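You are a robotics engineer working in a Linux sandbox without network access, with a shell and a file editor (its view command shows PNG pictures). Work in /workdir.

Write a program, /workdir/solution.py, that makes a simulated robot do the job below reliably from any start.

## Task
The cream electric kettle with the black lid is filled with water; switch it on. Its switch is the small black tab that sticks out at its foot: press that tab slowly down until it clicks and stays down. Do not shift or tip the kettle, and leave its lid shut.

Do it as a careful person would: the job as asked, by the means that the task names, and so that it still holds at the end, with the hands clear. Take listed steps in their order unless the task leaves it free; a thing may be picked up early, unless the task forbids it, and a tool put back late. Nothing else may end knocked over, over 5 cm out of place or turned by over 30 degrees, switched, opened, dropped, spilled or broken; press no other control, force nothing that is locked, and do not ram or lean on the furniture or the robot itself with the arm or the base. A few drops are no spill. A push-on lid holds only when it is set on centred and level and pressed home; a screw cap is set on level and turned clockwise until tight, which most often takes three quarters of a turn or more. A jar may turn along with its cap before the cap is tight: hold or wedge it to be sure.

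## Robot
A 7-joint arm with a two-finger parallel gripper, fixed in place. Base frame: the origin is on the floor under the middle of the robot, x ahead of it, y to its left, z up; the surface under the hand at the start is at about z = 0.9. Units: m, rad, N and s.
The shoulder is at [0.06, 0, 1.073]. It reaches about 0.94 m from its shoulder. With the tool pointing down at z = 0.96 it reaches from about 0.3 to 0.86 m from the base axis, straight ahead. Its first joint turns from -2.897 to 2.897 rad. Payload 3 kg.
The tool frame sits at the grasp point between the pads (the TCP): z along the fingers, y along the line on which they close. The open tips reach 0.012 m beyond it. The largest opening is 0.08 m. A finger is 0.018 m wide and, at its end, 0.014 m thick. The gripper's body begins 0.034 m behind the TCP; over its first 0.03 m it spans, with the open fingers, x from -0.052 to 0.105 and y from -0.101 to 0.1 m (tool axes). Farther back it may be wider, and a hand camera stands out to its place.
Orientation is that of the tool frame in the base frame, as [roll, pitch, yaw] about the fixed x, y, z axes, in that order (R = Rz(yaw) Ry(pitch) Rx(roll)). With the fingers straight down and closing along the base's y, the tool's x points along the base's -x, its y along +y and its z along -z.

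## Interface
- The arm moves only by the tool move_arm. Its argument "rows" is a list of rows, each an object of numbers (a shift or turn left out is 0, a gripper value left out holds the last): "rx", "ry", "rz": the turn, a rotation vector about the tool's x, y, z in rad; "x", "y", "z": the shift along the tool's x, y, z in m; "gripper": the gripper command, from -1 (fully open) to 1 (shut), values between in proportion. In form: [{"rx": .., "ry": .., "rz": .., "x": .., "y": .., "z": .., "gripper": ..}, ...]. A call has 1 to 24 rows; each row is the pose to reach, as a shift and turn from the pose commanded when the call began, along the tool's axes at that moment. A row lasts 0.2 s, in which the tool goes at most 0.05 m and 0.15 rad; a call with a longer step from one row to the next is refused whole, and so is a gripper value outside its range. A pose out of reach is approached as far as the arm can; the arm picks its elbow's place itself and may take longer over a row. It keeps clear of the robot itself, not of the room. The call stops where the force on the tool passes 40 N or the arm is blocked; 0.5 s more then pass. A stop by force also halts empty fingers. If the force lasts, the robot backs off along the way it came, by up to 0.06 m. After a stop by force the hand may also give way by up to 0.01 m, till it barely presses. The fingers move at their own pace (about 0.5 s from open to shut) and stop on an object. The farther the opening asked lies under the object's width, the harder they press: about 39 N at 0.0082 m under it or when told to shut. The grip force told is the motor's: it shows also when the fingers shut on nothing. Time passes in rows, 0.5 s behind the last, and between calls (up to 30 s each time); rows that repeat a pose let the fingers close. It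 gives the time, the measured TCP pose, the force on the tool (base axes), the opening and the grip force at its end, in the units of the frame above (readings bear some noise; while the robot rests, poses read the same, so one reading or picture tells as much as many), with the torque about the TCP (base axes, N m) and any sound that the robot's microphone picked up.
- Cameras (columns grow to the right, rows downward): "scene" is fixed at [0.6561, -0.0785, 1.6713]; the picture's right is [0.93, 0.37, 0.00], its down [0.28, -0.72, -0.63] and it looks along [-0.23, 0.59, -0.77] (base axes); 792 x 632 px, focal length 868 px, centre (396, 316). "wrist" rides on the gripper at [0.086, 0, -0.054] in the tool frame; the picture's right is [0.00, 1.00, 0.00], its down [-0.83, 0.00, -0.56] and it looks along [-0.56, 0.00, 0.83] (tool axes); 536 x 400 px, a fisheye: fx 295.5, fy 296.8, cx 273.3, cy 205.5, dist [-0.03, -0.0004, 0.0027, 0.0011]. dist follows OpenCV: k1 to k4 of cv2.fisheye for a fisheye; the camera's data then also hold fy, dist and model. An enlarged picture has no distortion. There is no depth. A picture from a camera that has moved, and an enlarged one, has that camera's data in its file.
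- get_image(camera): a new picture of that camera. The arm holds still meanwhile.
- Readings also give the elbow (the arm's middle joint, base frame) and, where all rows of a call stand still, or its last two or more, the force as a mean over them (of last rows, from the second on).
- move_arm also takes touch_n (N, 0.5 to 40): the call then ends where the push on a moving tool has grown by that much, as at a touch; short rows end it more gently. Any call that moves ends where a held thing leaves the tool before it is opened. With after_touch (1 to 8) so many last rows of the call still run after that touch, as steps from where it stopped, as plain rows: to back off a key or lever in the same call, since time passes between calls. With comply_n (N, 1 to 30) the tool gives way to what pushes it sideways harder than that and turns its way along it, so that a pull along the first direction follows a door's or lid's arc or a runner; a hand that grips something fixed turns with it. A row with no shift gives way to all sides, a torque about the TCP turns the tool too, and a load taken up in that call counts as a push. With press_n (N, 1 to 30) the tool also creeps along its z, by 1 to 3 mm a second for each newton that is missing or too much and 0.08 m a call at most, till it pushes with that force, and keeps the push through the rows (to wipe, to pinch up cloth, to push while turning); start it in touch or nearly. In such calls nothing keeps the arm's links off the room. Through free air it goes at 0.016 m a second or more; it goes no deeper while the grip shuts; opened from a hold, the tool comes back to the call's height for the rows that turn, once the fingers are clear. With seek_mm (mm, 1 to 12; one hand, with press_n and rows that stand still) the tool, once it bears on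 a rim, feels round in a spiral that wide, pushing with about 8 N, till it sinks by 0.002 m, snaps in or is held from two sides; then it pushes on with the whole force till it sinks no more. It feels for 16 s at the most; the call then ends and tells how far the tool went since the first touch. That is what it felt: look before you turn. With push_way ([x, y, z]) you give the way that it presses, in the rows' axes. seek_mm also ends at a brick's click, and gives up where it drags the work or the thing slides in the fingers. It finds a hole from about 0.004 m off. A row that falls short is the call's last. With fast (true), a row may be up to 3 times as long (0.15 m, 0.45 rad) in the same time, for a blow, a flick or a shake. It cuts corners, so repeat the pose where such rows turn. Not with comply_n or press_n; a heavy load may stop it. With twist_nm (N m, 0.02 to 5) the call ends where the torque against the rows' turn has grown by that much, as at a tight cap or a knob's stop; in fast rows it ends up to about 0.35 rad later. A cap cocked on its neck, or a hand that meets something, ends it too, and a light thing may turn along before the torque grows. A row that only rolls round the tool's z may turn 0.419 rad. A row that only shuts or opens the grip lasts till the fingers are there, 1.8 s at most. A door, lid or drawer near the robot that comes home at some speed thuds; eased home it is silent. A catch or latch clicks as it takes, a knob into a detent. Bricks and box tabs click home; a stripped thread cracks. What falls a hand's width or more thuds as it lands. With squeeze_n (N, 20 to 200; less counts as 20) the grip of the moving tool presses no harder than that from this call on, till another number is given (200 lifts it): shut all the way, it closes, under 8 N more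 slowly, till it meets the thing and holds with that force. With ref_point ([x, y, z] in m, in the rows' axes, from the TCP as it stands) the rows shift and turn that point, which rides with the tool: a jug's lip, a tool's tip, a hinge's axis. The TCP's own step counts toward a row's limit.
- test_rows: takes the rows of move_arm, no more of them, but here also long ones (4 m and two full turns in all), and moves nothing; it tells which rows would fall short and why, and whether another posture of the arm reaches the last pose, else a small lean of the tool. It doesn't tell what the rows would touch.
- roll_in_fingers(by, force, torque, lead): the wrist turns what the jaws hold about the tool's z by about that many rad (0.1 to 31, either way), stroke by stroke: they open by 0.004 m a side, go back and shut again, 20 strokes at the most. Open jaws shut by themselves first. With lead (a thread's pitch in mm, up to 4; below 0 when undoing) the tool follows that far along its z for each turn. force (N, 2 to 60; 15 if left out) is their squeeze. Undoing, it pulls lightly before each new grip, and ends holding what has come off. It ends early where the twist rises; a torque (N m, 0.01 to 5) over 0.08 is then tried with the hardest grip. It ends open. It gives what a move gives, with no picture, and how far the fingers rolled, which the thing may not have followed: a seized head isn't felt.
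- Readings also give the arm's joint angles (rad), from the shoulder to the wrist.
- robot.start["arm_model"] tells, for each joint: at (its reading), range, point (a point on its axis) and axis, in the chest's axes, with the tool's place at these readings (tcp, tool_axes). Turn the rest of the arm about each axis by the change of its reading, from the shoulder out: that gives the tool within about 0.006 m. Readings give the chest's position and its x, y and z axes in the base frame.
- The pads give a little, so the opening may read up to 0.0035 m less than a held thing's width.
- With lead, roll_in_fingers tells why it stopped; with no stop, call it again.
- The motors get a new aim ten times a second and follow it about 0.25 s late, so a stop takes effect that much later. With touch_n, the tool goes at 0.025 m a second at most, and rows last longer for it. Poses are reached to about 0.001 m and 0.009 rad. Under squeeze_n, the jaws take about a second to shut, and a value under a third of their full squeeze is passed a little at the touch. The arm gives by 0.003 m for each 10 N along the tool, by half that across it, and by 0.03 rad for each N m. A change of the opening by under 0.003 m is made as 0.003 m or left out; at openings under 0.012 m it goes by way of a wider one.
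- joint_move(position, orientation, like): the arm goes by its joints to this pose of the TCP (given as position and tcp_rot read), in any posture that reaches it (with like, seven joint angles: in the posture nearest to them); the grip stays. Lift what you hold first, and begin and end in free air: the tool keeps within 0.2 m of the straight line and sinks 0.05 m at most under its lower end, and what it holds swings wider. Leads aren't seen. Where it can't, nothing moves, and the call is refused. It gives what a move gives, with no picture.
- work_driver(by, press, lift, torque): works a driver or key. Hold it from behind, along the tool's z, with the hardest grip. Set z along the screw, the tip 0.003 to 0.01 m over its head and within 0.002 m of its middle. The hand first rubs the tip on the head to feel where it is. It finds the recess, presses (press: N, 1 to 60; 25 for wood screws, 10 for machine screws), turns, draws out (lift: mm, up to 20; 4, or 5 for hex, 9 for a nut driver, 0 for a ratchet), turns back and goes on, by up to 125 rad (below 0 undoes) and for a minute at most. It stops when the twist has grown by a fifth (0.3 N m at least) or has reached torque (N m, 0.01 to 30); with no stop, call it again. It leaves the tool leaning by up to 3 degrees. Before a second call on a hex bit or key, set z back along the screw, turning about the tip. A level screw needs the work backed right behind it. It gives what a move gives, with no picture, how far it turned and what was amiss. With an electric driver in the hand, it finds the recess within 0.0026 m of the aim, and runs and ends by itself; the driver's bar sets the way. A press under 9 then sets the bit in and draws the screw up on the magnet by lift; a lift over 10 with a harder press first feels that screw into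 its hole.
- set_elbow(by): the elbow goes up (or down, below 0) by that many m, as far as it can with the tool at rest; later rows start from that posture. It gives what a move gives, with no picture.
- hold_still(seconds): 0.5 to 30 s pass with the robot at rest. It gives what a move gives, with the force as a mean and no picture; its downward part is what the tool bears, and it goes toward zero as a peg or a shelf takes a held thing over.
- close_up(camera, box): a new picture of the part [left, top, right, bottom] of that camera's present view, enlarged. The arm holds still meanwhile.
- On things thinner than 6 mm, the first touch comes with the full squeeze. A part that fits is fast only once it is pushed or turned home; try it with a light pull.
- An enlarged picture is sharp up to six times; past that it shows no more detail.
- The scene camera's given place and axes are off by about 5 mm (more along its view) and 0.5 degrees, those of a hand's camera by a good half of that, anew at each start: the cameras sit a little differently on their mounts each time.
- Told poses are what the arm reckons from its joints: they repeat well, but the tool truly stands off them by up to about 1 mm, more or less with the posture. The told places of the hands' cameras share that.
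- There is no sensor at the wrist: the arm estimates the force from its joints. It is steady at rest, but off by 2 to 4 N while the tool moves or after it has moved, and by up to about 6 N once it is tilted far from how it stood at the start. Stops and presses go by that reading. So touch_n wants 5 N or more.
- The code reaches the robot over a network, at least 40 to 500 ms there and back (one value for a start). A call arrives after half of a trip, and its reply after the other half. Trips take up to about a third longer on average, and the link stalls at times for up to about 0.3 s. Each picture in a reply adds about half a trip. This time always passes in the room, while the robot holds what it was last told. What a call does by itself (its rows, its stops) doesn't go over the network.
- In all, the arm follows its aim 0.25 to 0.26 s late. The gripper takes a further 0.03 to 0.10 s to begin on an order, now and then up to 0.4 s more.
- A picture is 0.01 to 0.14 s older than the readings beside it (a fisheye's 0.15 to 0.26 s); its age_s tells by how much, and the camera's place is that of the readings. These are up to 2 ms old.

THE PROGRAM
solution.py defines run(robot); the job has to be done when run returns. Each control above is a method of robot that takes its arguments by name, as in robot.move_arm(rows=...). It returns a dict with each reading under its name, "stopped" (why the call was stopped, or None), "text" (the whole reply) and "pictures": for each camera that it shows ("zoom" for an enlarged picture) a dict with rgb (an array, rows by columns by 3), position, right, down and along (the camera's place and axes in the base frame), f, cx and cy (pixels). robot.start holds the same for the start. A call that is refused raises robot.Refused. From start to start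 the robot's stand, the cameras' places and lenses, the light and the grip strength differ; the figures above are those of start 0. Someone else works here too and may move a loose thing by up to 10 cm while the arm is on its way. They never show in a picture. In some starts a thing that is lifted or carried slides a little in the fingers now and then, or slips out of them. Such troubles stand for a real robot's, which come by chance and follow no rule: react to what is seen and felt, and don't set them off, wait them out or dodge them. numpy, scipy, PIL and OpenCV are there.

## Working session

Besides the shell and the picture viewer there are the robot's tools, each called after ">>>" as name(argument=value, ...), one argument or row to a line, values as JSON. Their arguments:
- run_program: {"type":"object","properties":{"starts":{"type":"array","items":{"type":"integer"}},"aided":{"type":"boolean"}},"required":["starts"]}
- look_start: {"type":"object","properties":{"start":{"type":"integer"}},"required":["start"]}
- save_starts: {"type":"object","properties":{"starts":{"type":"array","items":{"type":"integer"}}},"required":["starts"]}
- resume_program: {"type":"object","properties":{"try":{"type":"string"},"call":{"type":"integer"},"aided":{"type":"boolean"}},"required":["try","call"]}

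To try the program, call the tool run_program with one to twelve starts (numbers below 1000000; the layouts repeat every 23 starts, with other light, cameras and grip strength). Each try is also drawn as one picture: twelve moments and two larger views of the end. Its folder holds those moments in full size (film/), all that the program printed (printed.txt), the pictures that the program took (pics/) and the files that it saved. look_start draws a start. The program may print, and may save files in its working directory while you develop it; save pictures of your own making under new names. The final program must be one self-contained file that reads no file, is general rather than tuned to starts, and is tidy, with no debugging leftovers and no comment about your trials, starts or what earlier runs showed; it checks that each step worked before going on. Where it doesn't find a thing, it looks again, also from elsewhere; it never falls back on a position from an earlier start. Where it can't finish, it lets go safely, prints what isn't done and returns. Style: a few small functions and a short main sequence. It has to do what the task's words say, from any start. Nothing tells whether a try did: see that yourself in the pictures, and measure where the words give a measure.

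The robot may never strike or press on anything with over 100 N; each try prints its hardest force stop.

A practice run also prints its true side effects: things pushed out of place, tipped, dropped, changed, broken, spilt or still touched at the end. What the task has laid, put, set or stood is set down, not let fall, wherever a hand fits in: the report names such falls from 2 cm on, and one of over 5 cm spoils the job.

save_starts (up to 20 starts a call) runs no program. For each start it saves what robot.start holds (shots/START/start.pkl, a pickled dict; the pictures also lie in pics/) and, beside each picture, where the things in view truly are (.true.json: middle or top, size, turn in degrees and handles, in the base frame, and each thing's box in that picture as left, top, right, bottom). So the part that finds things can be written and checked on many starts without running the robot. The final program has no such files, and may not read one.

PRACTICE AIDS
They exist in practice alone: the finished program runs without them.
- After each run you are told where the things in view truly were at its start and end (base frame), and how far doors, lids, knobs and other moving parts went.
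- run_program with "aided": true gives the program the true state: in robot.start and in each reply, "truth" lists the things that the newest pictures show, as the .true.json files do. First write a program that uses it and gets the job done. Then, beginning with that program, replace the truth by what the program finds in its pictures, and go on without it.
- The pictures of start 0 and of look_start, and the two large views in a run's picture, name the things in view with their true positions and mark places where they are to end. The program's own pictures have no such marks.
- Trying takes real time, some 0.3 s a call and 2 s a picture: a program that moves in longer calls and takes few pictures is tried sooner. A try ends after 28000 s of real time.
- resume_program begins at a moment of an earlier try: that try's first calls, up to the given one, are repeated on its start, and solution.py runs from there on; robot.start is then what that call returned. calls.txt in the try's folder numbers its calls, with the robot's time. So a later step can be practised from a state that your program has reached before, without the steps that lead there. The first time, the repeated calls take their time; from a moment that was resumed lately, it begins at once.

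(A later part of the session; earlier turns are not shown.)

```bash
cd /workdir; cat > tab.py <<'E'
import pickle,json,numpy as np,sys,os
for s in sorted(int(x) for x in os.listdir('shots')):
    d=pickle.load(open(f'shots/{s}/start.pkl','rb'))
    T={}
    for c in ('scene','wrist'):
        for t in json.load(open(f'shots/{s}/pics/000_{c}.true.json'))['things']: T.setdefault(t['name'],t)
    sw=T.get('kettle switch',{}); k=T.get('kettle',{}); b=T.get('kettle base',{}); p=T.get('kettle base plug',{})
    print(s,'tcp',d['position'],d['tcp_rot'][2],'| base',b.get('centre'),'yaw',k.get('yaw'),k.get('size'),'| sw',sw.get('handles'),sw.get('axis'),'| plug',p.get('centre'),'cam',d['pictures']['scene']['position'],round(d['pictures']['scene']['f']), 'ch',d['chest position'][2])
E
python3 tab.py
python3 -c "
from PIL import Image
W=Image.new('RGB',(536*4,400*6))
for s in range(23):
    W.paste(Image.open(f'shots/{s}/pics/000_wrist.png'),((s%4)*536,(s//4)*400))
W.save(f'/tmp/w.png')
"
```

```text
0 tcp [0.3777, 0.2983, 1.2046] 3.142 | base [0.56, 0.448, 0.911] yaw 0.0 [0.219, 0.156, 0.196] | sw [[0.618, 0.349, 0.942]] [0.87, 0.5, 0.0] | plug [0.788, 0.34, 1.04] cam [ 0.6561 -0.0785  1.6713] 868 ch 1.0731
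1 tcp [-0.0286, 0.4028, 1.2063] 3.141 | base [0.115, 0.677, 0.911] yaw 45.0 [0.219, 0.156, 0.196] | sw [[0.226, 0.648, 0.942]] [0.26, 0.97, 0.0] | plug None cam [0.6097 0.2353 1.5906] 868 ch 1.0731
2 tcp [-0.0328, 0.438, 1.2231] -3.14 | base None yaw 45.0 [0.219, 0.156, 0.196] | sw [[0.261, 0.684, 0.942]] [0.26, 0.97, 0.0] | plug None cam [0.4888 0.1165 1.6066] 868 ch 1.0729
3 tcp [0.2442, 0.5036, 1.1973] -3.142 | base [0.56, 0.448, 0.911] yaw 0.0 [0.219, 0.156, 0.196] | sw [[0.618, 0.349, 0.942]] [0.87, 0.5, 0.0] | plug None cam [ 0.3368 -0.1058  1.6511] 868 ch 1.073
4 tcp [0.3843, 0.2184, 1.2126] 3.141 | base None yaw None None | sw [[0.226, 0.648, 0.942]] [0.26, 0.97, 0.0] | plug None cam [-0.249   0.2667  1.6195] 868 ch 1.0734
5 tcp [0.0308, 0.4708, 1.2669] -3.14 | base [0.15, 0.713, 0.911] yaw 45.0 [0.219, 0.156, 0.196] | sw [[0.261, 0.684, 0.942]] [0.26, 0.97, 0.0] | plug None cam [0.6303 0.3366 1.6155] 868 ch 1.0732
6 tcp [0.4049, 0.0508, 1.2167] 3.141 | base None yaw None None | sw [[0.618, 0.349, 0.942]] [0.87, 0.5, 0.0] | plug None cam [0.0333 0.5804 1.4917] 868 ch 1.0728
7 tcp [0.0578, 0.4344, 1.2875] -3.14 | base None yaw 45.0 [0.219, 0.156, 0.196] | sw [[0.225, 0.649, 0.942]] [0.26, 0.97, 0.0] | plug None cam [0.5419 0.3257 1.6642] 868 ch 1.073
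8 tcp [0.0835, 0.3957, 1.1945] -3.14 | base [0.15, 0.713, 0.911] yaw 45.0 [0.219, 0.156, 0.196] | sw [[0.261, 0.684, 0.942]] [0.26, 0.97, 0.0] | plug None cam [0.6121 0.3154 1.6316] 868 ch 1.0729
9 tcp [-0.0021, 0.4852, 1.2641] -3.14 | base [0.114, 0.677, 0.911] yaw 45.0 [0.219, 0.156, 0.196] | sw [[0.225, 0.649, 0.942]] [0.26, 0.97, 0.0] | plug None cam [0.5668 0.2926 1.6109] 868 ch 1.0729
10 tcp [0.1074, 0.4234, 1.2293] -3.14 | base [0.15, 0.713, 0.911] yaw 45.0 [0.219, 0.156, 0.196] | sw [[0.261, 0.684, 0.942]] [0.26, 0.97, 0.0] | plug None cam [0.5364 0.2425 1.6398] 868 ch 1.073
11 tcp [0.2218, 0.4718, 1.2972] 3.141 | base None yaw 45.0 [0.219, 0.156, 0.196] | sw [[0.226, 0.648, 0.942]] [0.26, 0.97, 0.0] | plug [0.352, 0.762, 1.04] cam [0.4534 0.0971 1.5694] 868 ch 1.0729
12 tcp [0.2429, 0.4627, 1.2532] 3.142 | base [0.15, 0.713, 0.911] yaw 45.0 [0.219, 0.156, 0.196] | sw [[0.261, 0.684, 0.942]] [0.26, 0.97, 0.0] | plug [0.388, 0.798, 1.04] cam [0.4521 0.1461 1.6174] 868 ch 1.0731
13 tcp [0.2665, 0.3959, 1.2416] 3.142 | base None yaw 45.0 [0.219, 0.156, 0.196] | sw [[0.226, 0.648, 0.942]] [0.26, 0.97, 0.0] | plug [0.352, 0.762, 1.04] cam [-0.3406  0.2775  1.4624] 868 ch 1.0729
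14 tcp [0.2831, 0.3943, 1.2413] 3.142 | base None yaw 45.0 [0.219, 0.156, 0.196] | sw [[0.261, 0.684, 0.942]] [0.26, 0.97, 0.0] | plug None cam [-0.1841  0.4737  1.6561] 868 ch 1.0731
15 tcp [-0.1483, 0.4617, 1.2692] -3.14 | base None yaw None None | sw [[0.226, 0.648, 0.942]] [0.26, 0.97, 0.0] | plug None cam [0.4549 0.1363 1.606 ] 868 ch 1.073
16 tcp [0.1336, 0.4333, 1.2232] -3.141 | base [0.15, 0.713, 0.911] yaw 45.0 [0.219, 0.156, 0.196] | sw [[0.261, 0.684, 0.942]] [0.26, 0.97, 0.0] | plug None cam [0.4433 0.0597 1.5269] 868 ch 1.073
17 tcp [0.3186, 0.235, 1.2062] -3.141 | base None yaw None None | sw [[0.261, 0.684, 0.942]] [0.26, 0.97, 0.0] | plug None cam [-0.3083  0.4449  1.5638] 868 ch 1.073
18 tcp [0.2479, 0.4376, 1.257] 3.14 | base None yaw 45.0 [0.219, 0.156, 0.196] | sw [[0.261, 0.684, 0.942]] [0.26, 0.97, 0.0] | plug [0.388, 0.798, 1.04] cam [-0.2844  0.2991  1.4859] 868 ch 1.073
19 tcp [-0.1503, 0.4269, 1.2473] -3.138 | base None yaw None None | sw [[0.261, 0.684, 0.942]] [0.26, 0.97, 0.0] | plug None cam [0.5673 0.4306 1.6958] 868 ch 1.0731
20 tcp [0.0895, 0.4873, 1.2071] 3.142 | base [0.15, 0.713, 0.911] yaw 45.0 [0.219, 0.156, 0.196] | sw [[0.261, 0.684, 0.942]] [0.26, 0.97, 0.0] | plug None cam [0.5196 0.2803 1.6599] 868 ch 1.0729
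21 tcp [0.2704, 0.379, 1.2318] 3.142 | base None yaw 45.0 [0.219, 0.156, 0.196] | sw [[0.261, 0.684, 0.942]] [0.26, 0.97, 0.0] | plug None cam [-0.1441  0.3761  1.6692] 868 ch 1.073
22 tcp [0.0786, 0.4964, 1.2085] -3.14 | base [0.15, 0.713, 0.911] yaw 45.0 [0.219, 0.156, 0.196] | sw [[0.261, 0.684, 0.942]] [0.26, 0.97, 0.0] | plug None cam [0.4709 0.1134 1.5661] 868 ch 1.073
23 tcp [0.4226, -0.0798, 1.1981] 3.142 | base None yaw None None | sw [[0.618, 0.349, 0.942]] [0.87, 0.5, 0.0] | plug None cam [-0.0924  0.5353  1.9584] 868 ch 1.0731
24 tcp [0.0836, 0.3786, 1.1968] -3.14 | base [0.114, 0.677, 0.911] yaw 45.0 [0.219, 0.156, 0.196] | sw [[0.225, 0.649, 0.942]] [0.26, 0.97, 0.0] | plug None cam [0.4451 0.202  1.6731] 868 ch 1.073
25 tcp [0.4698, 0.222, 1.2137] 3.14 | base None yaw None None | sw [[0.261, 0.684, 0.942]] [0.26, 0.97, 0.0] | plug None cam [-0.2364  0.3787  1.6257] 868 ch 1.0729
26 tcp [0.2372, 0.3489, 1.2289] 3.14 | base None yaw 0.0 [0.219, 0.156, 0.196] | sw [[0.618, 0.349, 0.942]] [0.87, 0.5, 0.0] | plug None cam [ 0.5708 -0.1269  1.6957] 868 ch 1.0729
27 tcp [0.278, 0.281, 1.2106] 3.14 | base None yaw None None | sw [[0.225, 0.649, 0.942]] [0.26, 0.97, 0.0] | plug None cam [-0.1791  0.4389  1.6922] 868 ch 1.0731
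28 tcp [-0.1105, 0.473, 1.2045] 3.142 | base None yaw 45.0 [0.219, 0.156, 0.196] | sw [[0.261, 0.684, 0.942]] [0.26, 0.97, 0.0] | plug None cam [0.603  0.3073 1.6042] 868 ch 1.0728
29 tcp [0.2144, 0.375, 1.1982] -3.142 | base None yaw 0.0 [0.219, 0.156, 0.196] | sw [[0.618, 0.349, 0.942]] [0.87, 0.5, 0.0] | plug None cam [ 0.5434 -0.1374  1.6909] 868 ch 1.0731
30 tcp [0.3421, 0.2887, 1.2758] -3.141 | base None yaw None None | sw [[0.226, 0.648, 0.942]] [0.26, 0.97, 0.0] | plug None cam [-0.1935  0.4453  1.6852] 868 ch 1.0729
31 tcp [0.0037, 0.4853, 1.2567] -3.14 | base [0.15, 0.713, 0.911] yaw 45.0 [0.219, 0.156, 0.196] | sw [[0.261, 0.684, 0.942]] [0.26, 0.97, 0.0] | plug None cam [0.5173 0.3218 1.6831] 868 ch 1.0731
32 tcp [0.4612, 0.2159, 1.2049] 3.141 | base None yaw None None | sw [[0.226, 0.648, 0.942]] [0.26, 0.97, 0.0] | plug None cam [-0.2303  0.3299  1.6663] 868 ch 1.073
33 tcp [0.0359, 0.3786, 1.2684] -3.141 | base None yaw None None | sw [[0.261, 0.684, 0.942]] [0.26, 0.97, 0.0] | plug None cam [0.5292 0.2766 1.6803] 868 ch 1.0729
34 tcp [0.4434, 0.2582, 1.2087] 3.141 | base None yaw None None | sw [[0.226, 0.648, 0.942]] [0.26, 0.97, 0.0] | plug None cam [-0.2969  0.3297  1.5816] 868 ch 1.073
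35 tcp [0.261, 0.4225, 1.2155] -3.14 | base [0.15, 0.713, 0.911] yaw 45.0 [0.219, 0.156, 0.196] | sw [[0.261, 0.684, 0.942]] [0.26, 0.97, 0.0] | plug [0.388, 0.798, 1.04] cam [-0.1351  0.3996  1.6776] 868 ch 1.0732
36 tcp [0.4262, 0.2982, 1.2623] -3.141 | base None yaw None None | sw [[0.226, 0.648, 0.942]] [0.26, 0.97, 0.0] | plug None cam [-0.1495  0.5345  1.7161] 868 ch 1.073
37 tcp [0.022, 0.4563, 1.2006] -3.14 | base [0.15, 0.713, 0.911] yaw 45.0 [0.219, 0.156, 0.196] | sw [[0.261, 0.684, 0.942]] [0.26, 0.97, 0.0] | plug None cam [0.4777 0.1568 1.634 ] 868 ch 1.0728
38 tcp [0.2454, 0.3678, 1.2473] -3.142 | base None yaw 45.0 [0.219, 0.156, 0.196] | sw [[0.226, 0.648, 0.942]] [0.26, 0.97, 0.0] | plug None cam [-0.2947  0.3439  1.5586] 868 ch 1.0729
39 tcp [0.1932, 0.3254, 1.2331] 3.142 | base None yaw None None | sw [[0.261, 0.684, 0.942]] [0.26, 0.97, 0.0] | plug None cam [-0.659   0.2298  1.6321] 868 ch 1.073
```

View /tmp/w.png

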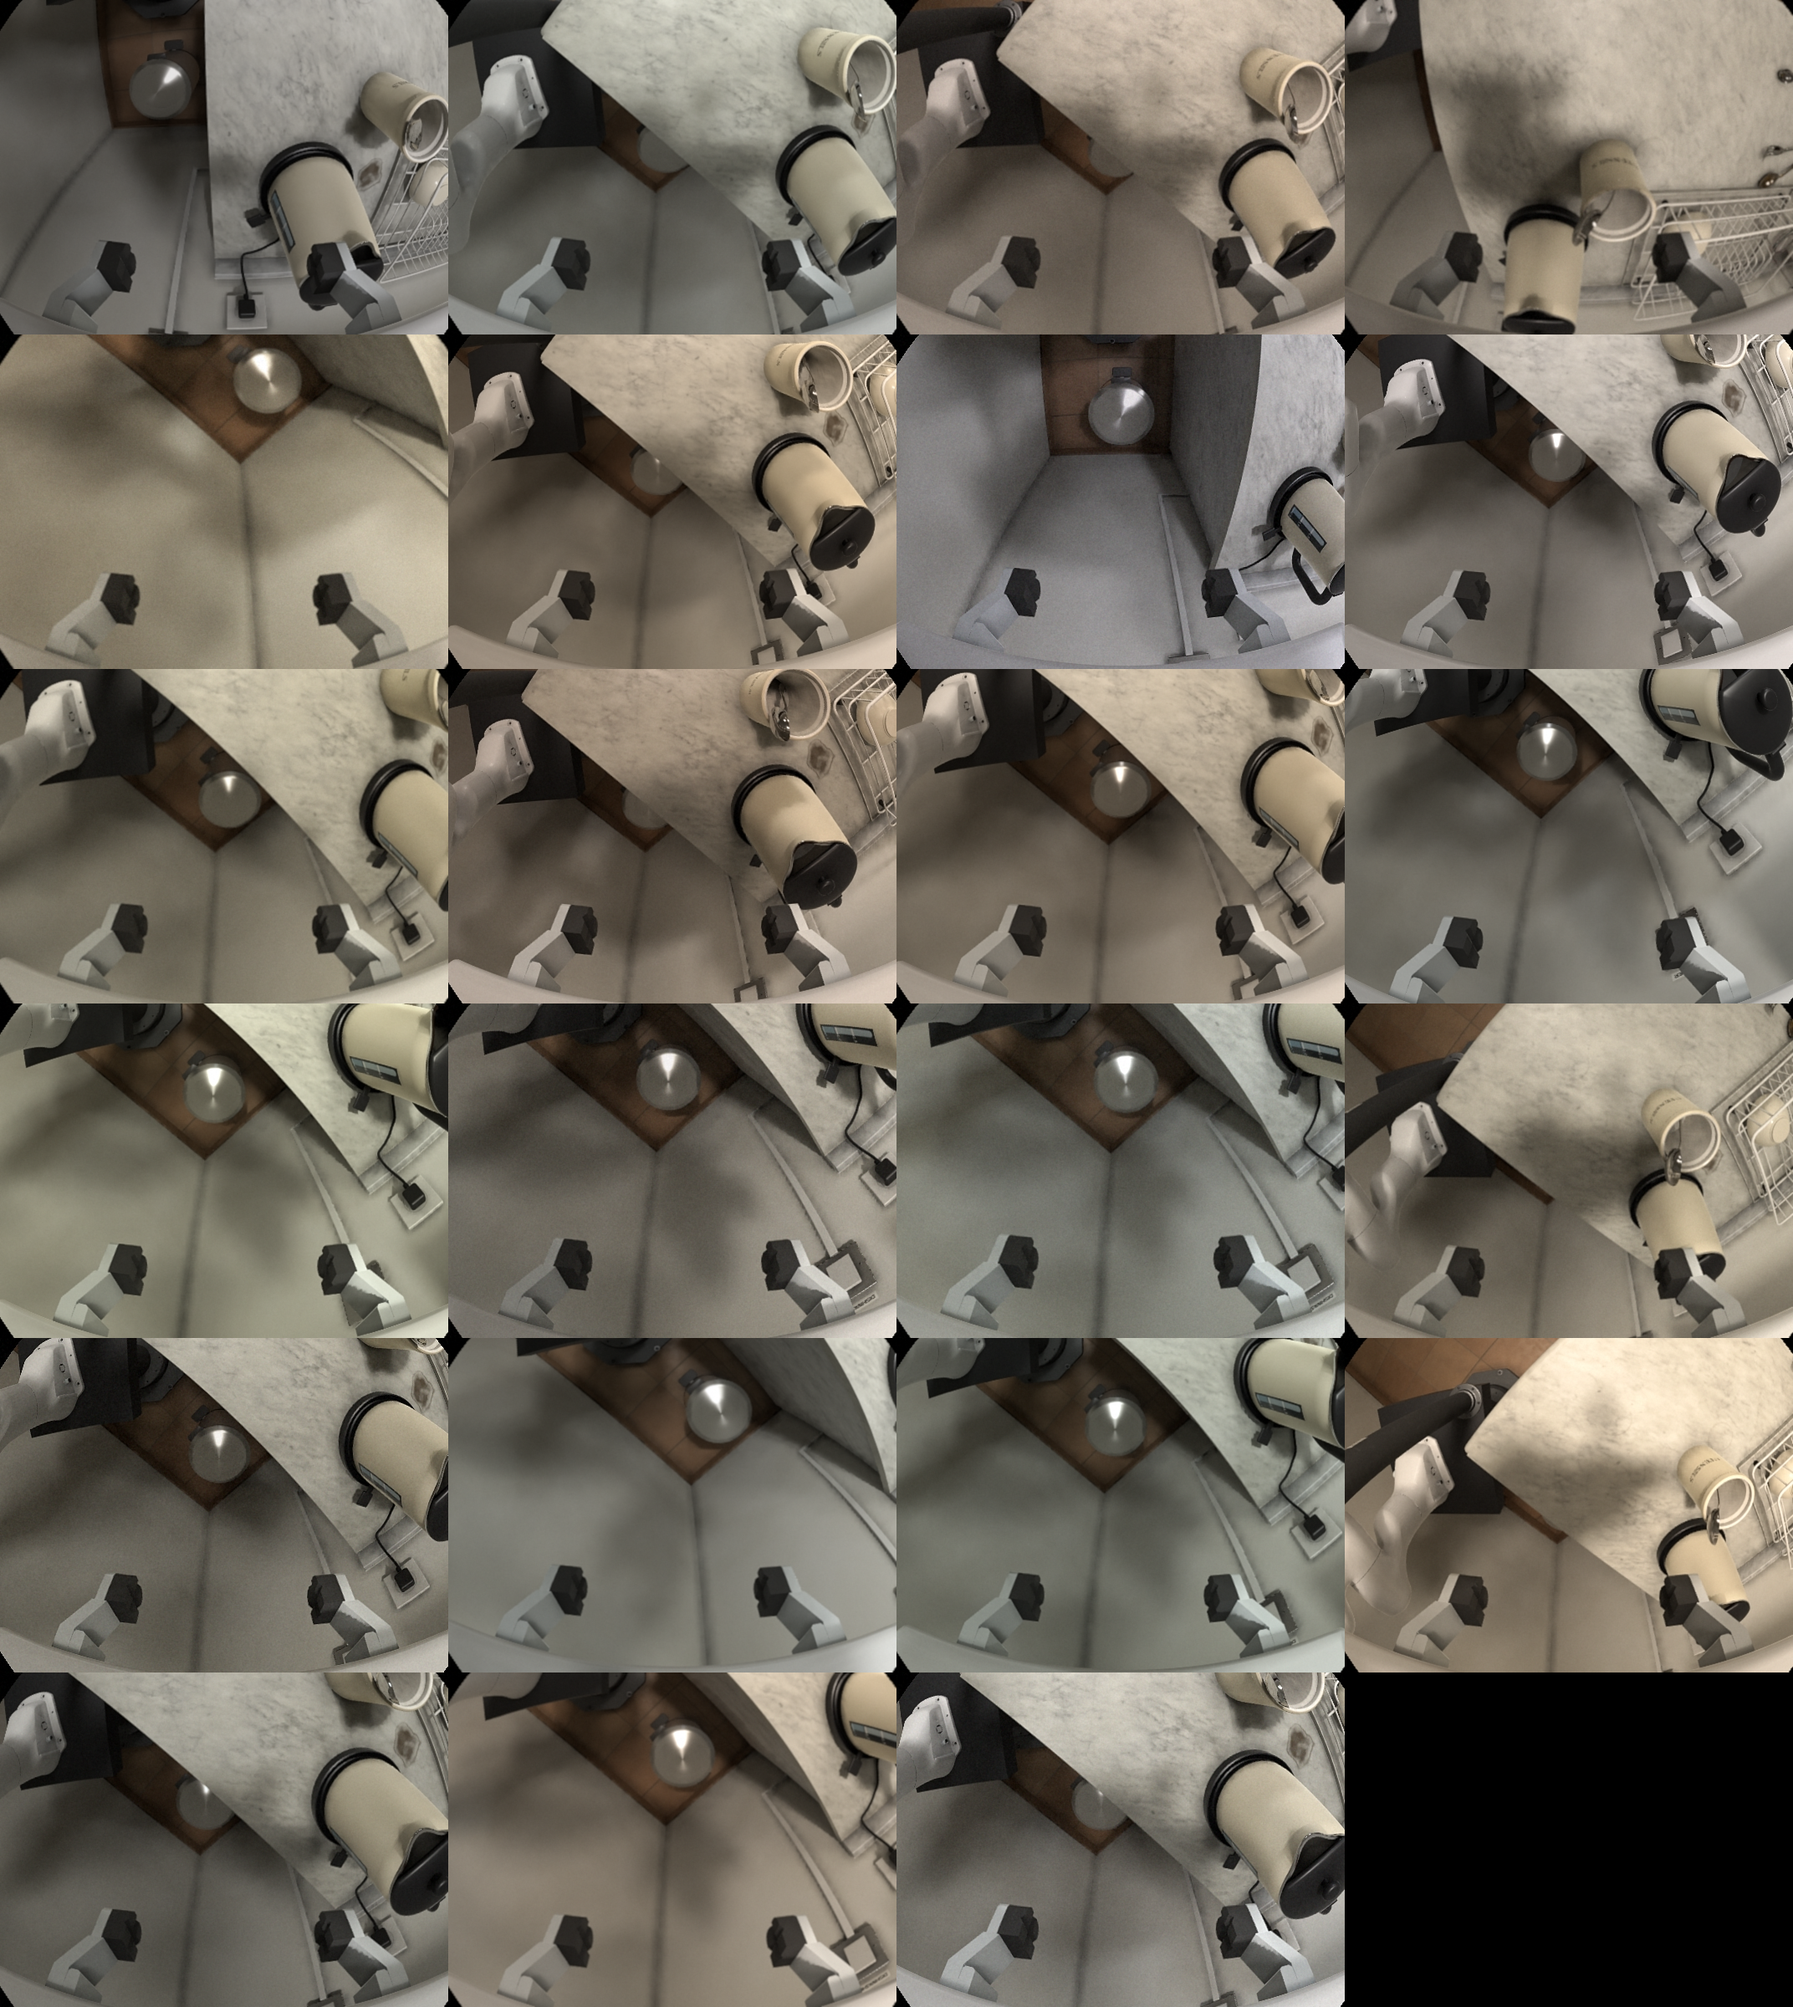

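```bash
cd /workdir; python3 -c "
from PIL import Image, ImageDraw
W=Image.new('RGB',(396*5,316*5))
for j,s in enumerate(range(18,40)):
    im=Image.open(f'shots/{s}/pics/000_scene.png').resize((396,316)); ImageDraw.Draw(im).text((5,5),str(s),fill='red')
    W.paste(im,((j%5)*396,(j//5)*316))
W.save(f'/tmp/m.png')
"
```

```text
(no output)
```

View /tmp/m.png

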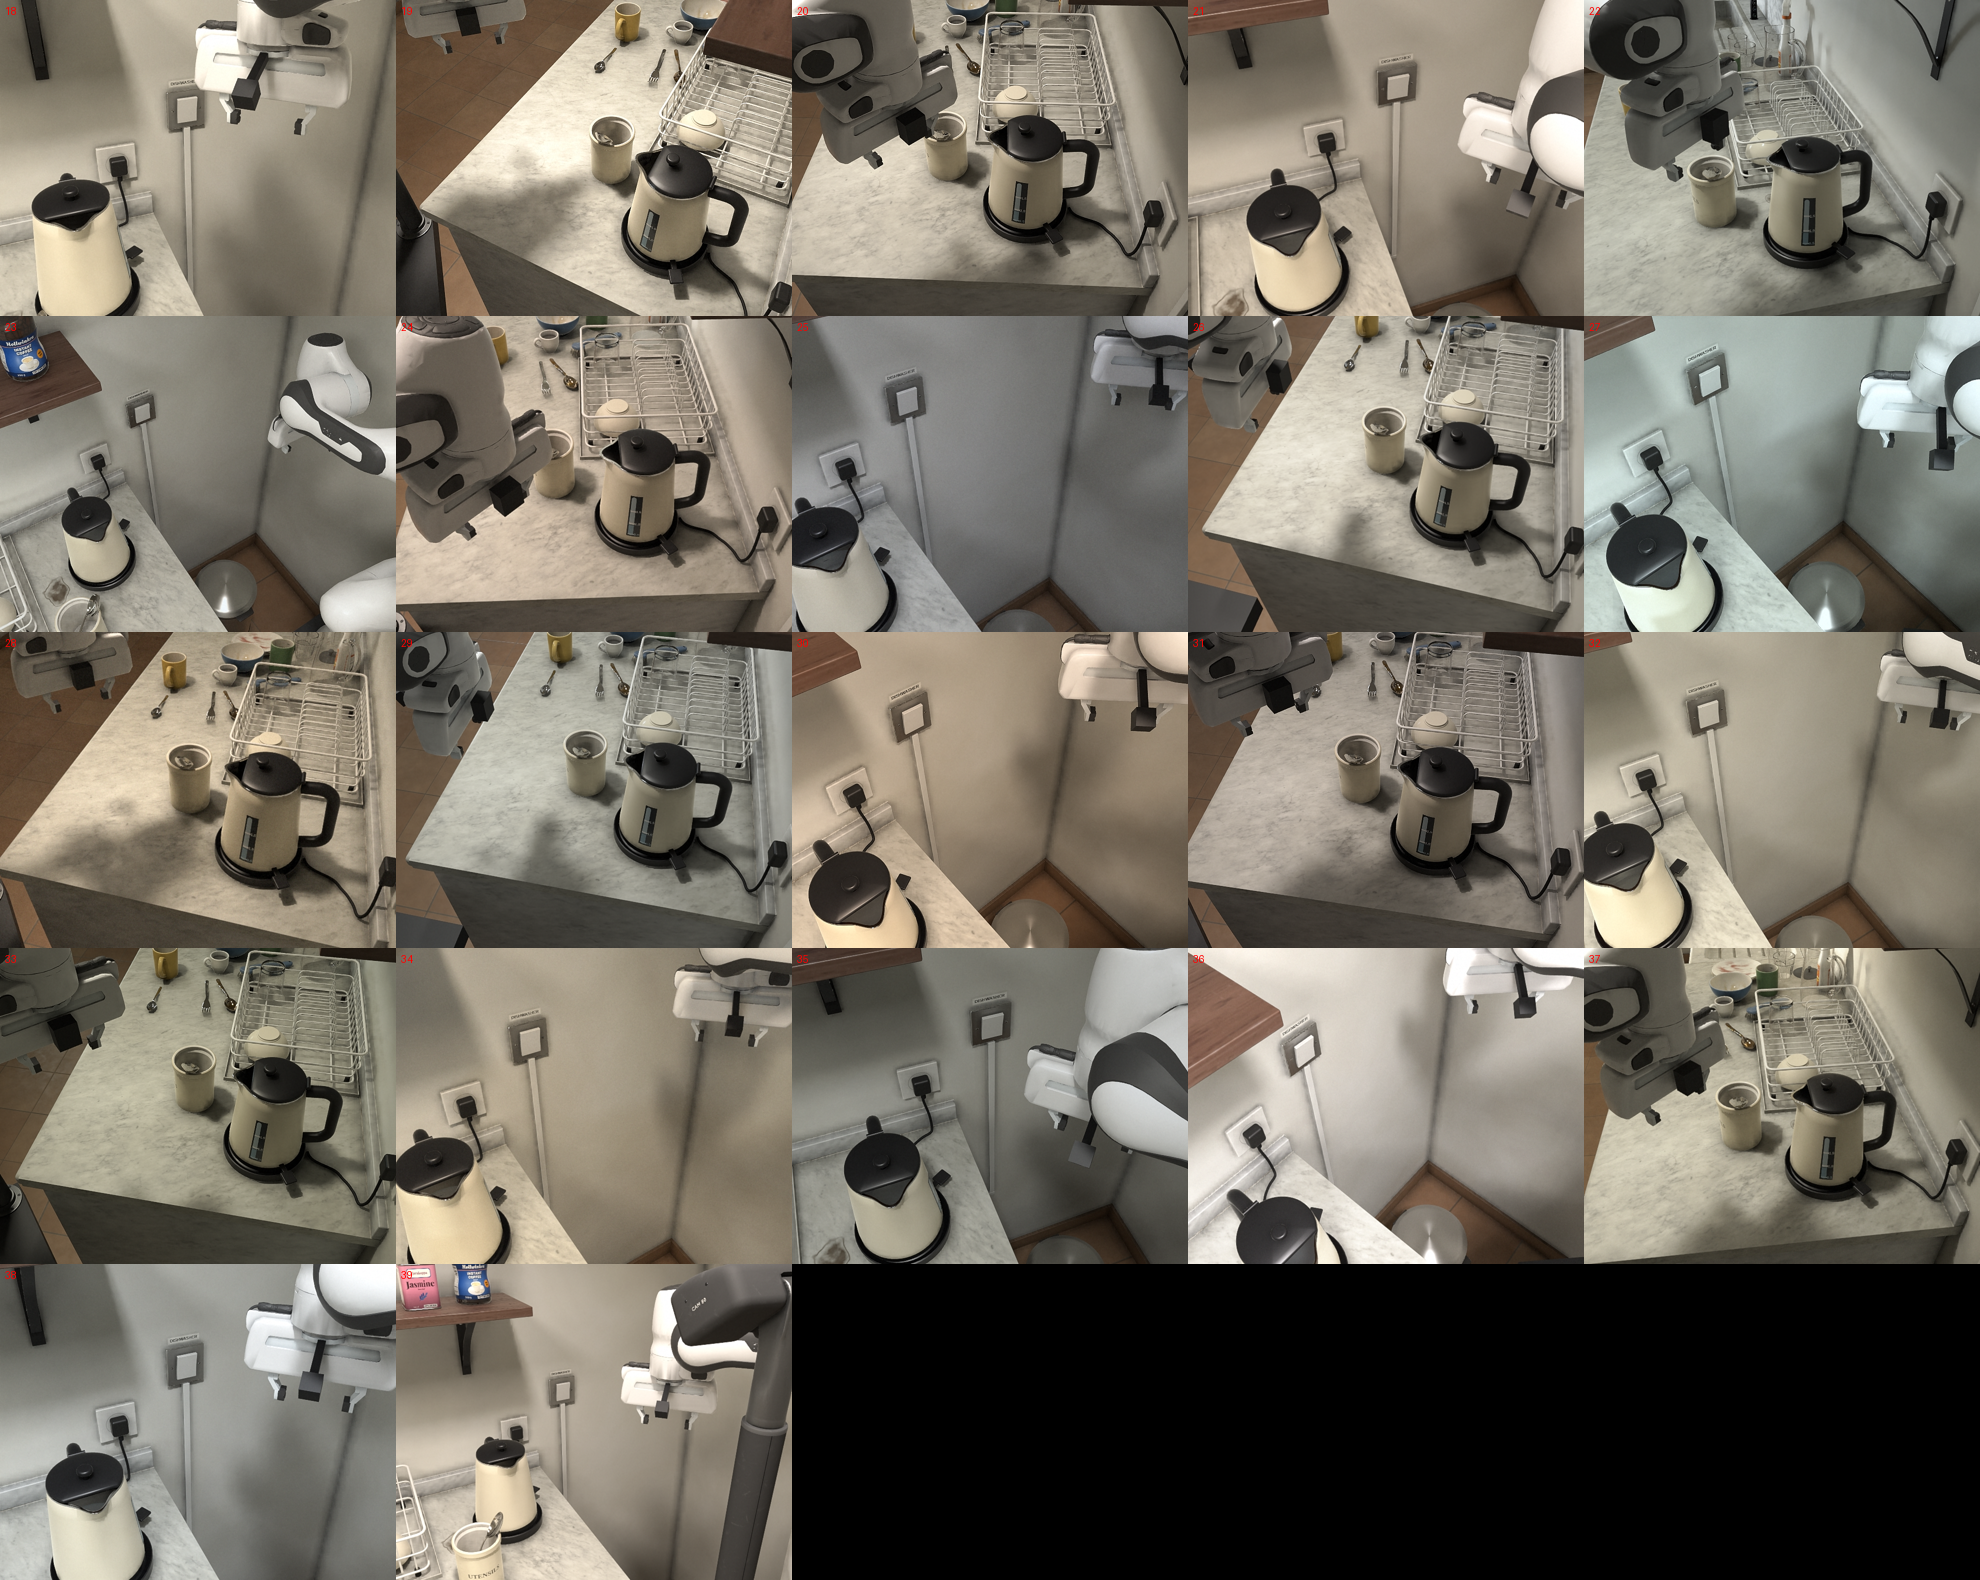

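```bash
cd /workdir; cat > solution.py <<'E'
import numpy as np, pickle
from scipy.spatial.transform import Rotation as Rot

def pose(r):
    return np.array(r['position']), Rot.from_euler('xyz', r['tcp_rot']).as_matrix()

def tool(az, lean):
    o = np.array([np.cos(az), np.sin(az), 0]); up = np.array([0, 0, 1.])
    z = -np.cos(lean) * up - np.sin(lean) * o
    x = np.cos(lean) * o - np.sin(lean) * up
    return np.column_stack([x, np.cross(z, x), z])

class Arm:
    def __init__(s, robot):
        s.robot = robot; s.r = robot.start
    def go(s, p, R, step=0.04, **kw):
        for _ in range(5):
            p0, R0 = pose(s.r)
            d = R0.T @ (p - p0); w = Rot.from_matrix(R0.T @ R).as_rotvec()
            n = max(1, int(np.ceil(max(np.linalg.norm(d) / step, np.linalg.norm(w) / 0.14))))
            rows = [dict(zip(('x', 'y', 'z', 'rx', 'ry', 'rz'), map(float, np.r_[d, w] * i / n)), gripper=1.0) for i in range(1, min(n, 24) + 1)]
            s.r = s.robot.move_arm(rows=rows, **kw)
            print(s.r['text'], list(s.r['pictures']))
            if n <= 24 or s.r['stopped']: return s.r

def run(robot):
    sw = [t for t in robot.start['truth'] if t['name'] == 'kettle switch'][0]
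    print(robot.start['truth'])
    h = np.array(sw['handles'][0]); a = sw['axis']
    az_tab = np.arctan2(a[1], a[0]) - np.pi / 2
    az = az_tab - np.radians(30)
    o = np.array([np.cos(az), np.sin(az), 0]); up = np.array([0, 0, 1.])
    arm = Arm(robot); p0, R0 = pose(robot.start)
    shots = []
    def snap(zoom=True):
        for c in ('wrist', 'scene'):
            r = robot.get_image(camera=c); shots.append((c, r['pictures'][c], r['position'], r['tcp_rot']))
    print(robot.close_up(camera='scene', box=[380, 180, 700, 520])['text'])
    robot.close_up(camera='scene', box=[460, 400, 592, 505])
    q = h + 0.10 * o; q[2] = p0[2]
    arm.go(q, tool(az, 0)); snap()
    R = tool(az, np.radians(25))
    arm.go(h + 0.10 * o + 0.15 * up, R); snap()
    arm.go(h + 0.06 * o + 0.07 * up, R); snap()
    r = robot.close_up(camera='wrist', box=[170, 130, 370, 280]); print({k: v for k, v in r['pictures']['zoom'].items() if k != 'rgb'})
    arm.go(h + 0.03 * o + 0.04 * up, R, step=0.02); snap()
    pickle.dump(shots, open('shots.pkl', 'wb'))
E
```

```text
(no output)
```

>>> run_program(
  starts=[0],
  aided=true,
)

```text
start 0: the program crashed; ended at 3 s after 4 calls; force stops 0; side effects: none; picture: runs/003_start0/film.png
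truly, at the start (base frame, m): kettle switch middle [0.616, 0.353, 0.938], turned to -0.0 degrees (shut 0.0, open 14.0); kettle lid middle [0.564, 0.45, 1.115], turned to -0.0 degrees (shut 0.0, open 82.0); spoon middle [0.38, 0.557, 0.992], turned -90.0 degrees; kettle middle [0.592, 0.45, 1.014], turned 0.0 degrees; utensil crock middle [0.38, 0.565, 0.965], turned -90.0 degrees; kettle base middle [0.56, 0.448, 0.911], turned -90.0 degrees; dishwasher wall switch middle [0.785, 0.18, 1.143], turned to 7.0 degrees (shut -7.0, open 7.0); kettle base plug middle [0.788, 0.34, 1.04], turned -90.0 degrees
truly, at the end (base frame, m): kettle switch middle [0.616, 0.353, 0.938], turned to -0.0 degrees (shut 0.0, open 14.0); dishwasher wall switch middle [0.785, 0.18, 1.143], turned to 7.0 degrees (shut -7.0, open 7.0); kettle lid middle [0.564, 0.45, 1.115], turned to -0.0 degrees (shut 0.0, open 82.0); kettle base plug middle [0.788, 0.34, 1.04], turned -90.0 degrees; kettle middle [0.592, 0.45, 1.014], turned 0.0 degrees; kettle base cord middle [0.739, 0.374, 0.926]; kettle base middle [0.56, 0.448, 0.911], turned -90.0 degrees; spoon middle [0.38, 0.557, 0.992], turned -90.0 degrees
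truly, parts that move: kettle switch turns from 0 (shut) to 14 (open) degrees: -0 at the start, -0 to -0 on the way, -0 at the end; kettle lid turns from 0 (shut) to 82 (open) degrees: -0 at the start, -0 to -0 on the way, -0 at the end; dishwasher wall switch turns from -7 (shut) to 7 (open) degrees: 7 at the start, 7 to 7 on the way, 7 at the end
[{'name': 'kettle switch', 'centre': [0.616, 0.353, 0.938], 'handles': [[0.618, 0.349, 0.942]], 'moves': 'turns', 'axis': [0.87, 0.5, 0.0], 'pivot': [0.596, 0.387, 0.938], 'now': -0.0, 'shut_open': [0.0, 14.0]}, {'name': 'kettle lid', 'centre': [0.564, 0.45, 1.115], 'handles': [[0.547, 0.45, 1.138]], 'moves': 'turns', 'axis': [0.0, 1.0, 0.0], 'pivot': [0.622, 0.45, 1.115], 'now': -0.0, 'shut_open': [0.0, 82.0]}, {'name': 'spoon', 'centre': [0.38, 0.557, 0.992], 'size': [0.189, 0.039, 0.018], 'yaw': -90.0, 'tilt': 55, 'foot_top_z': [0.909, 1.075], 'handles': [[0.38, 0.571, 0.97]]}, {'name': 'kettle', 'centre': [0.592, 0.45, 1.014], 'size': [0.219, 0.156, 0.196], 'yaw': 0.0, 'tilt': 0, 'foot_top_z': [0.916, 1.112], 'handles': [[0.685, 0.45, 1.029]]}, {'name': 'utensil crock', 'centre': [0.38, 0.565, 0.965], 'size': [0.1, 0.098, 0.13], 'yaw': -90.0, 'tilt': 0, 'foot_top_z': [0.9, 1.03]}, {'name': 'kettle base', 'centre': [0.56, 0.448, 0.911], 'size': [0.179, 0.179, 0.023], 'yaw': -90.0, 'tilt': 0, 'foot_top_z': [0.9, 0.923]}, {'name': 'dishwasher wall switch', 'centre': [0.785, 0.18, 1.143], 'handles': [[0.786, 0.18, 1.123]], 'moves': 'turns', 'axis': [0.0, -1.0, 0.0], 'pivot': [0.786, 0.18, 1.143], 'now': 7.0, 'shut_open': [-7.0, 7.0]}, {'name': 'kettle base plug', 'centre': [0.788, 0.34, 1.04], 'size': [0.036, 0.04, 0.043], 'yaw': -90.0, 'tilt': 90, 'foot_top_z': [1.02, 1.06]}]
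1.86 times; it has an f, cx and cy of its own
clock: 3.2
position: [0.6178, 0.2485, 1.2053]
tcp_rot: [3.142, 0.005, -1.573]
ft_force: [-0.9, -0.1, 0.1]
ft_torque: [-0.05, -0.06, -0.1]
grip_width: 0.0
finger_force: 30.6
joint angles: [0.625, 0.162, -0.23, 1.52, 0.042, 1.461, -1.176]
elbow: [0.1769, 0.061, 1.3721]
joints allow a turn about the tool's z of: [3.316, -2.443]
chest position: [-0.0002, -0.0001, 1.0731]
chest axes: [[1.0, 0.0, 0.0001], [0.0, 1.0, 0.0], [-0.0001, 0.0, 1.0]] []
Traceback (most recent call last):
  File "solution.py", line 41, in run
    arm.go(q, tool(az, 0)); snap()
                            ~~~~^^
  File "solution.py", line 37, in snap
    r = robot.get_image(camera=c); shots.append((c, r['pictures'][c], r['position'], r['tcp_rot']))
                                                                      ~^^^^^^^^^^^^
KeyError: 'position'
```

```bash
cd /workdir; sed -i "s/r\['position'\], r\['tcp_rot'\]))$/arm.r['position'], arm.r['tcp_rot'])); print(r.keys(), r['text'])/; s/    print(robot.start\['truth'\])//" solution.py; grep -n "arm.r" solution.py; ls -R runs
```

```text
22:            s.r = s.robot.move_arm(rows=rows, **kw)
37:            r = robot.get_image(camera=c); shots.append((c, r['pictures'][c], arm.r['position'], arm.r['tcp_rot'])); print(r.keys(), r['text'])
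runs:
003_start0

runs/003_start0:
calls.txt
film
film.png
pics
printed.txt
solution.py

runs/003_start0/film:
00_0s.png
01_0s.png
02_0s.png
03_0s.png
04_0s.png
05_0s.png
06_3s.png
07_3s.png
08_3s.png
09_3s.png
10_3s.png
11_3s.png

runs/003_start0/pics:
000_scene.json
000_scene.png
000_wrist.json
000_wrist.png
001_zoom.json
001_zoom.png
002_zoom.json
002_zoom.png
004_wrist.json
004_wrist.png
```

>>> run_program(
  starts=[0],
  aided=true,
)

```text
start 0: the program ran to its end; ended at 8 s after 15 calls; force stops 0; side effects: none; picture: runs/004_start0/film.png
truly, at the start (base frame, m): kettle switch middle [0.616, 0.353, 0.938], turned to -0.0 degrees (shut 0.0, open 14.0); kettle lid middle [0.564, 0.45, 1.115], turned to -0.0 degrees (shut 0.0, open 82.0); spoon middle [0.38, 0.557, 0.992], turned -90.0 degrees; kettle middle [0.592, 0.45, 1.014], turned 0.0 degrees; utensil crock middle [0.38, 0.565, 0.965], turned -90.0 degrees; kettle base middle [0.56, 0.448, 0.911], turned -90.0 degrees; dishwasher wall switch middle [0.785, 0.18, 1.143], turned to 7.0 degrees (shut -7.0, open 7.0); kettle base plug middle [0.788, 0.34, 1.04], turned -90.0 degrees
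truly, at the end (base frame, m): kettle switch middle [0.616, 0.353, 0.938], turned to -0.0 degrees (shut 0.0, open 14.0); kettle middle [0.592, 0.45, 1.014], turned 0.0 degrees; kettle base cord middle [0.739, 0.374, 0.926]; kettle base middle [0.56, 0.448, 0.911], turned -90.0 degrees; kettle base plug middle [0.788, 0.34, 1.04], turned -90.0 degrees; kettle lid middle [0.564, 0.45, 1.115], turned to -0.0 degrees (shut 0.0, open 82.0); dishwasher wall switch middle [0.785, 0.18, 1.143], turned to 7.0 degrees (shut -7.0, open 7.0); spoon middle [0.38, 0.557, 0.992], turned -90.0 degrees; utensil crock middle [0.38, 0.565, 0.965], turned -90.0 degrees; cereal bowl middle [0.538, 0.75, 0.954], turned -90.0 degrees
truly, parts that move: kettle switch turns from 0 (shut) to 14 (open) degrees: -0 at the start, -0 to -0 on the way, -0 at the end; kettle lid turns from 0 (shut) to 82 (open) degrees: -0 at the start, -0 to -0 on the way, -0 at the end; dishwasher wall switch turns from -7 (shut) to 7 (open) degrees: 7 at the start, 7 to 7 on the way, 7 at the end
tion: [0.6178, 0.2486, 1.2048]
tcp_rot: [3.142, 0.002, -1.569]
ft_force: [-1.2, -0.4, 0.1]
ft_torque: [-0.07, -0.08, -0.05]
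grip_width: 0.0
finger_force: 30.6
joint angles: [0.625, 0.164, -0.229, 1.52, 0.038, 1.461, -1.178]
elbow: [0.1769, 0.061, 1.3721]
joints allow a turn about the tool's z of: [3.316, -2.443]
chest position: [-0.0002, -0.0001, 1.0731]
chest axes: [[1.0, 0.0, 0.0001], [0.0, 1.0, 0.0], [-0.0001, 0.0, 1.0]] []
dict_keys(['stopped', 'text', 'taken', 'truth', 'pictures']) taken
dict_keys(['stopped', 'text', 'taken', 'truth', 'pictures']) taken
clock: 5.0
position: [0.6182, 0.2489, 1.0921]
tcp_rot: [-3.14, 0.429, -1.575]
ft_force: [1.1, 0.4, 2.5]
ft_torque: [-0.06, 0.13, 0.12]
grip_width: 0.0
finger_force: 30.2
joint angles: [0.527, 0.11, -0.215, 1.934, 0.511, 1.018, -1.506]
elbow: [0.1681, 0.0431, 1.3781]
joints allow a turn about the tool's z of: [3.491, -2.094]
chest position: [-0.0001, -0.0001, 1.0731]
chest axes: [[1.0, 0.0, 0.0], [0.0, 1.0, 0.0], [0.0, 0.0, 1.0]] []
dict_keys(['stopped', 'text', 'taken', 'truth', 'pictures']) taken
dict_keys(['stopped', 'text', 'taken', 'truth', 'pictures']) taken
clock: 6.4
position: [0.6178, 0.2899, 1.0126]
tcp_rot: [3.142, 0.438, -1.574]
ft_force: [0.2, -1.4, -0.3]
ft_torque: [0.18, 0.03, 0.03]
grip_width: 0.0
finger_force: 30.8
joint angles: [0.55, 0.236, -0.157, 1.976, 0.6, 0.846, -1.553]
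elbow: [0.1969, 0.069, 1.3609]
joints allow a turn about the tool's z of: [3.665, -2.094]
chest position: [-0.0001, -0.0001, 1.0731]
chest axes: [[1.0, 0.0, 0.0], [0.0, 1.0, 0.0], [0.0, 0.0, 1.0]] []
dict_keys(['stopped', 'text', 'taken', 'truth', 'pictures']) taken
dict_keys(['stopped', 'text', 'taken', 'truth', 'pictures']) taken
{'position': array([0.6165, 0.1886, 1.0247]), 'right': array([-1.    ,  0.0038,  0.0017]), 'down': array([0.0034, 0.5114, 0.8593]), 'along': array([ 0.0024,  0.8593, -0.5114]), 'f': 739.0, 'cx': 277.4, 'cy': 269.3, 'age_s': 0.23}
clock: 7.9
position: [0.6179, 0.3191, 0.981]
tcp_rot: [3.14, 0.436, -1.576]
ft_force: [-1.2, 0.0, 0.5]
ft_torque: [0.05, -0.18, 0.06]
grip_width: 0.0
finger_force: 30.6
joint angles: [0.62, 0.314, -0.183, 1.951, 0.653, 0.792, -1.56]
elbow: [0.2111, 0.089, 1.3478]
joints allow a turn about the tool's z of: [3.665, -2.094]
chest position: [-0.0001, -0.0001, 1.0731]
chest axes: [[1.0, 0.0, 0.0], [0.0, 1.0, 0.0], [0.0, 0.0, 1.0]] []
dict_keys(['stopped', 'text', 'taken', 'truth', 'pictures']) taken
dict_keys(['stopped', 'text', 'taken', 'truth', 'pictures']) taken
```

```bash
cd /workdir; ls runs/004_start0/pics runs/004_start0; cat > mont.py <<'E'
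import sys
from PIL import Image
def mont(files,out,cols=3,size=None):
    ims=[Image.open(f).convert('RGB') for f in files]
    if size: ims=[i.resize((size,int(i.height*size/i.width)),Image.LANCZOS) for i in ims]
    w=max(i.width for i in ims);h=max(i.height for i in ims)
    W=Image.new('RGB',(w*cols,h*((len(ims)+cols-1)//cols)))
    for j,i in enumerate(ims): W.paste(i,((j%cols)*w,(j//cols)*h))
    W.save(out)
if __name__=='__main__': mont(sys.argv[4:],sys.argv[1],int(sys.argv[2]),int(sys.argv[3]))
E
python3 mont.py /tmp/a.png 3 660 $(ls runs/004_start0/pics/*.png | grep -v 000_)
```

```text
runs/004_start0:
calls.txt
film
film.png
pics
printed.txt
shots.pkl
solution.py

runs/004_start0/pics:
000_scene.json
000_scene.png
000_wrist.json
000_wrist.png
001_zoom.json
001_zoom.png
002_zoom.json
002_zoom.png
004_wrist.json
004_wrist.png
005_scene.json
005_scene.png
007_wrist.json
007_wrist.png
008_scene.json
008_scene.png
010_wrist.json
010_wrist.png
011_scene.json
011_scene.png
012_zoom.json
012_zoom.png
014_wrist.json
014_wrist.png
015_scene.json
015_scene.png
```

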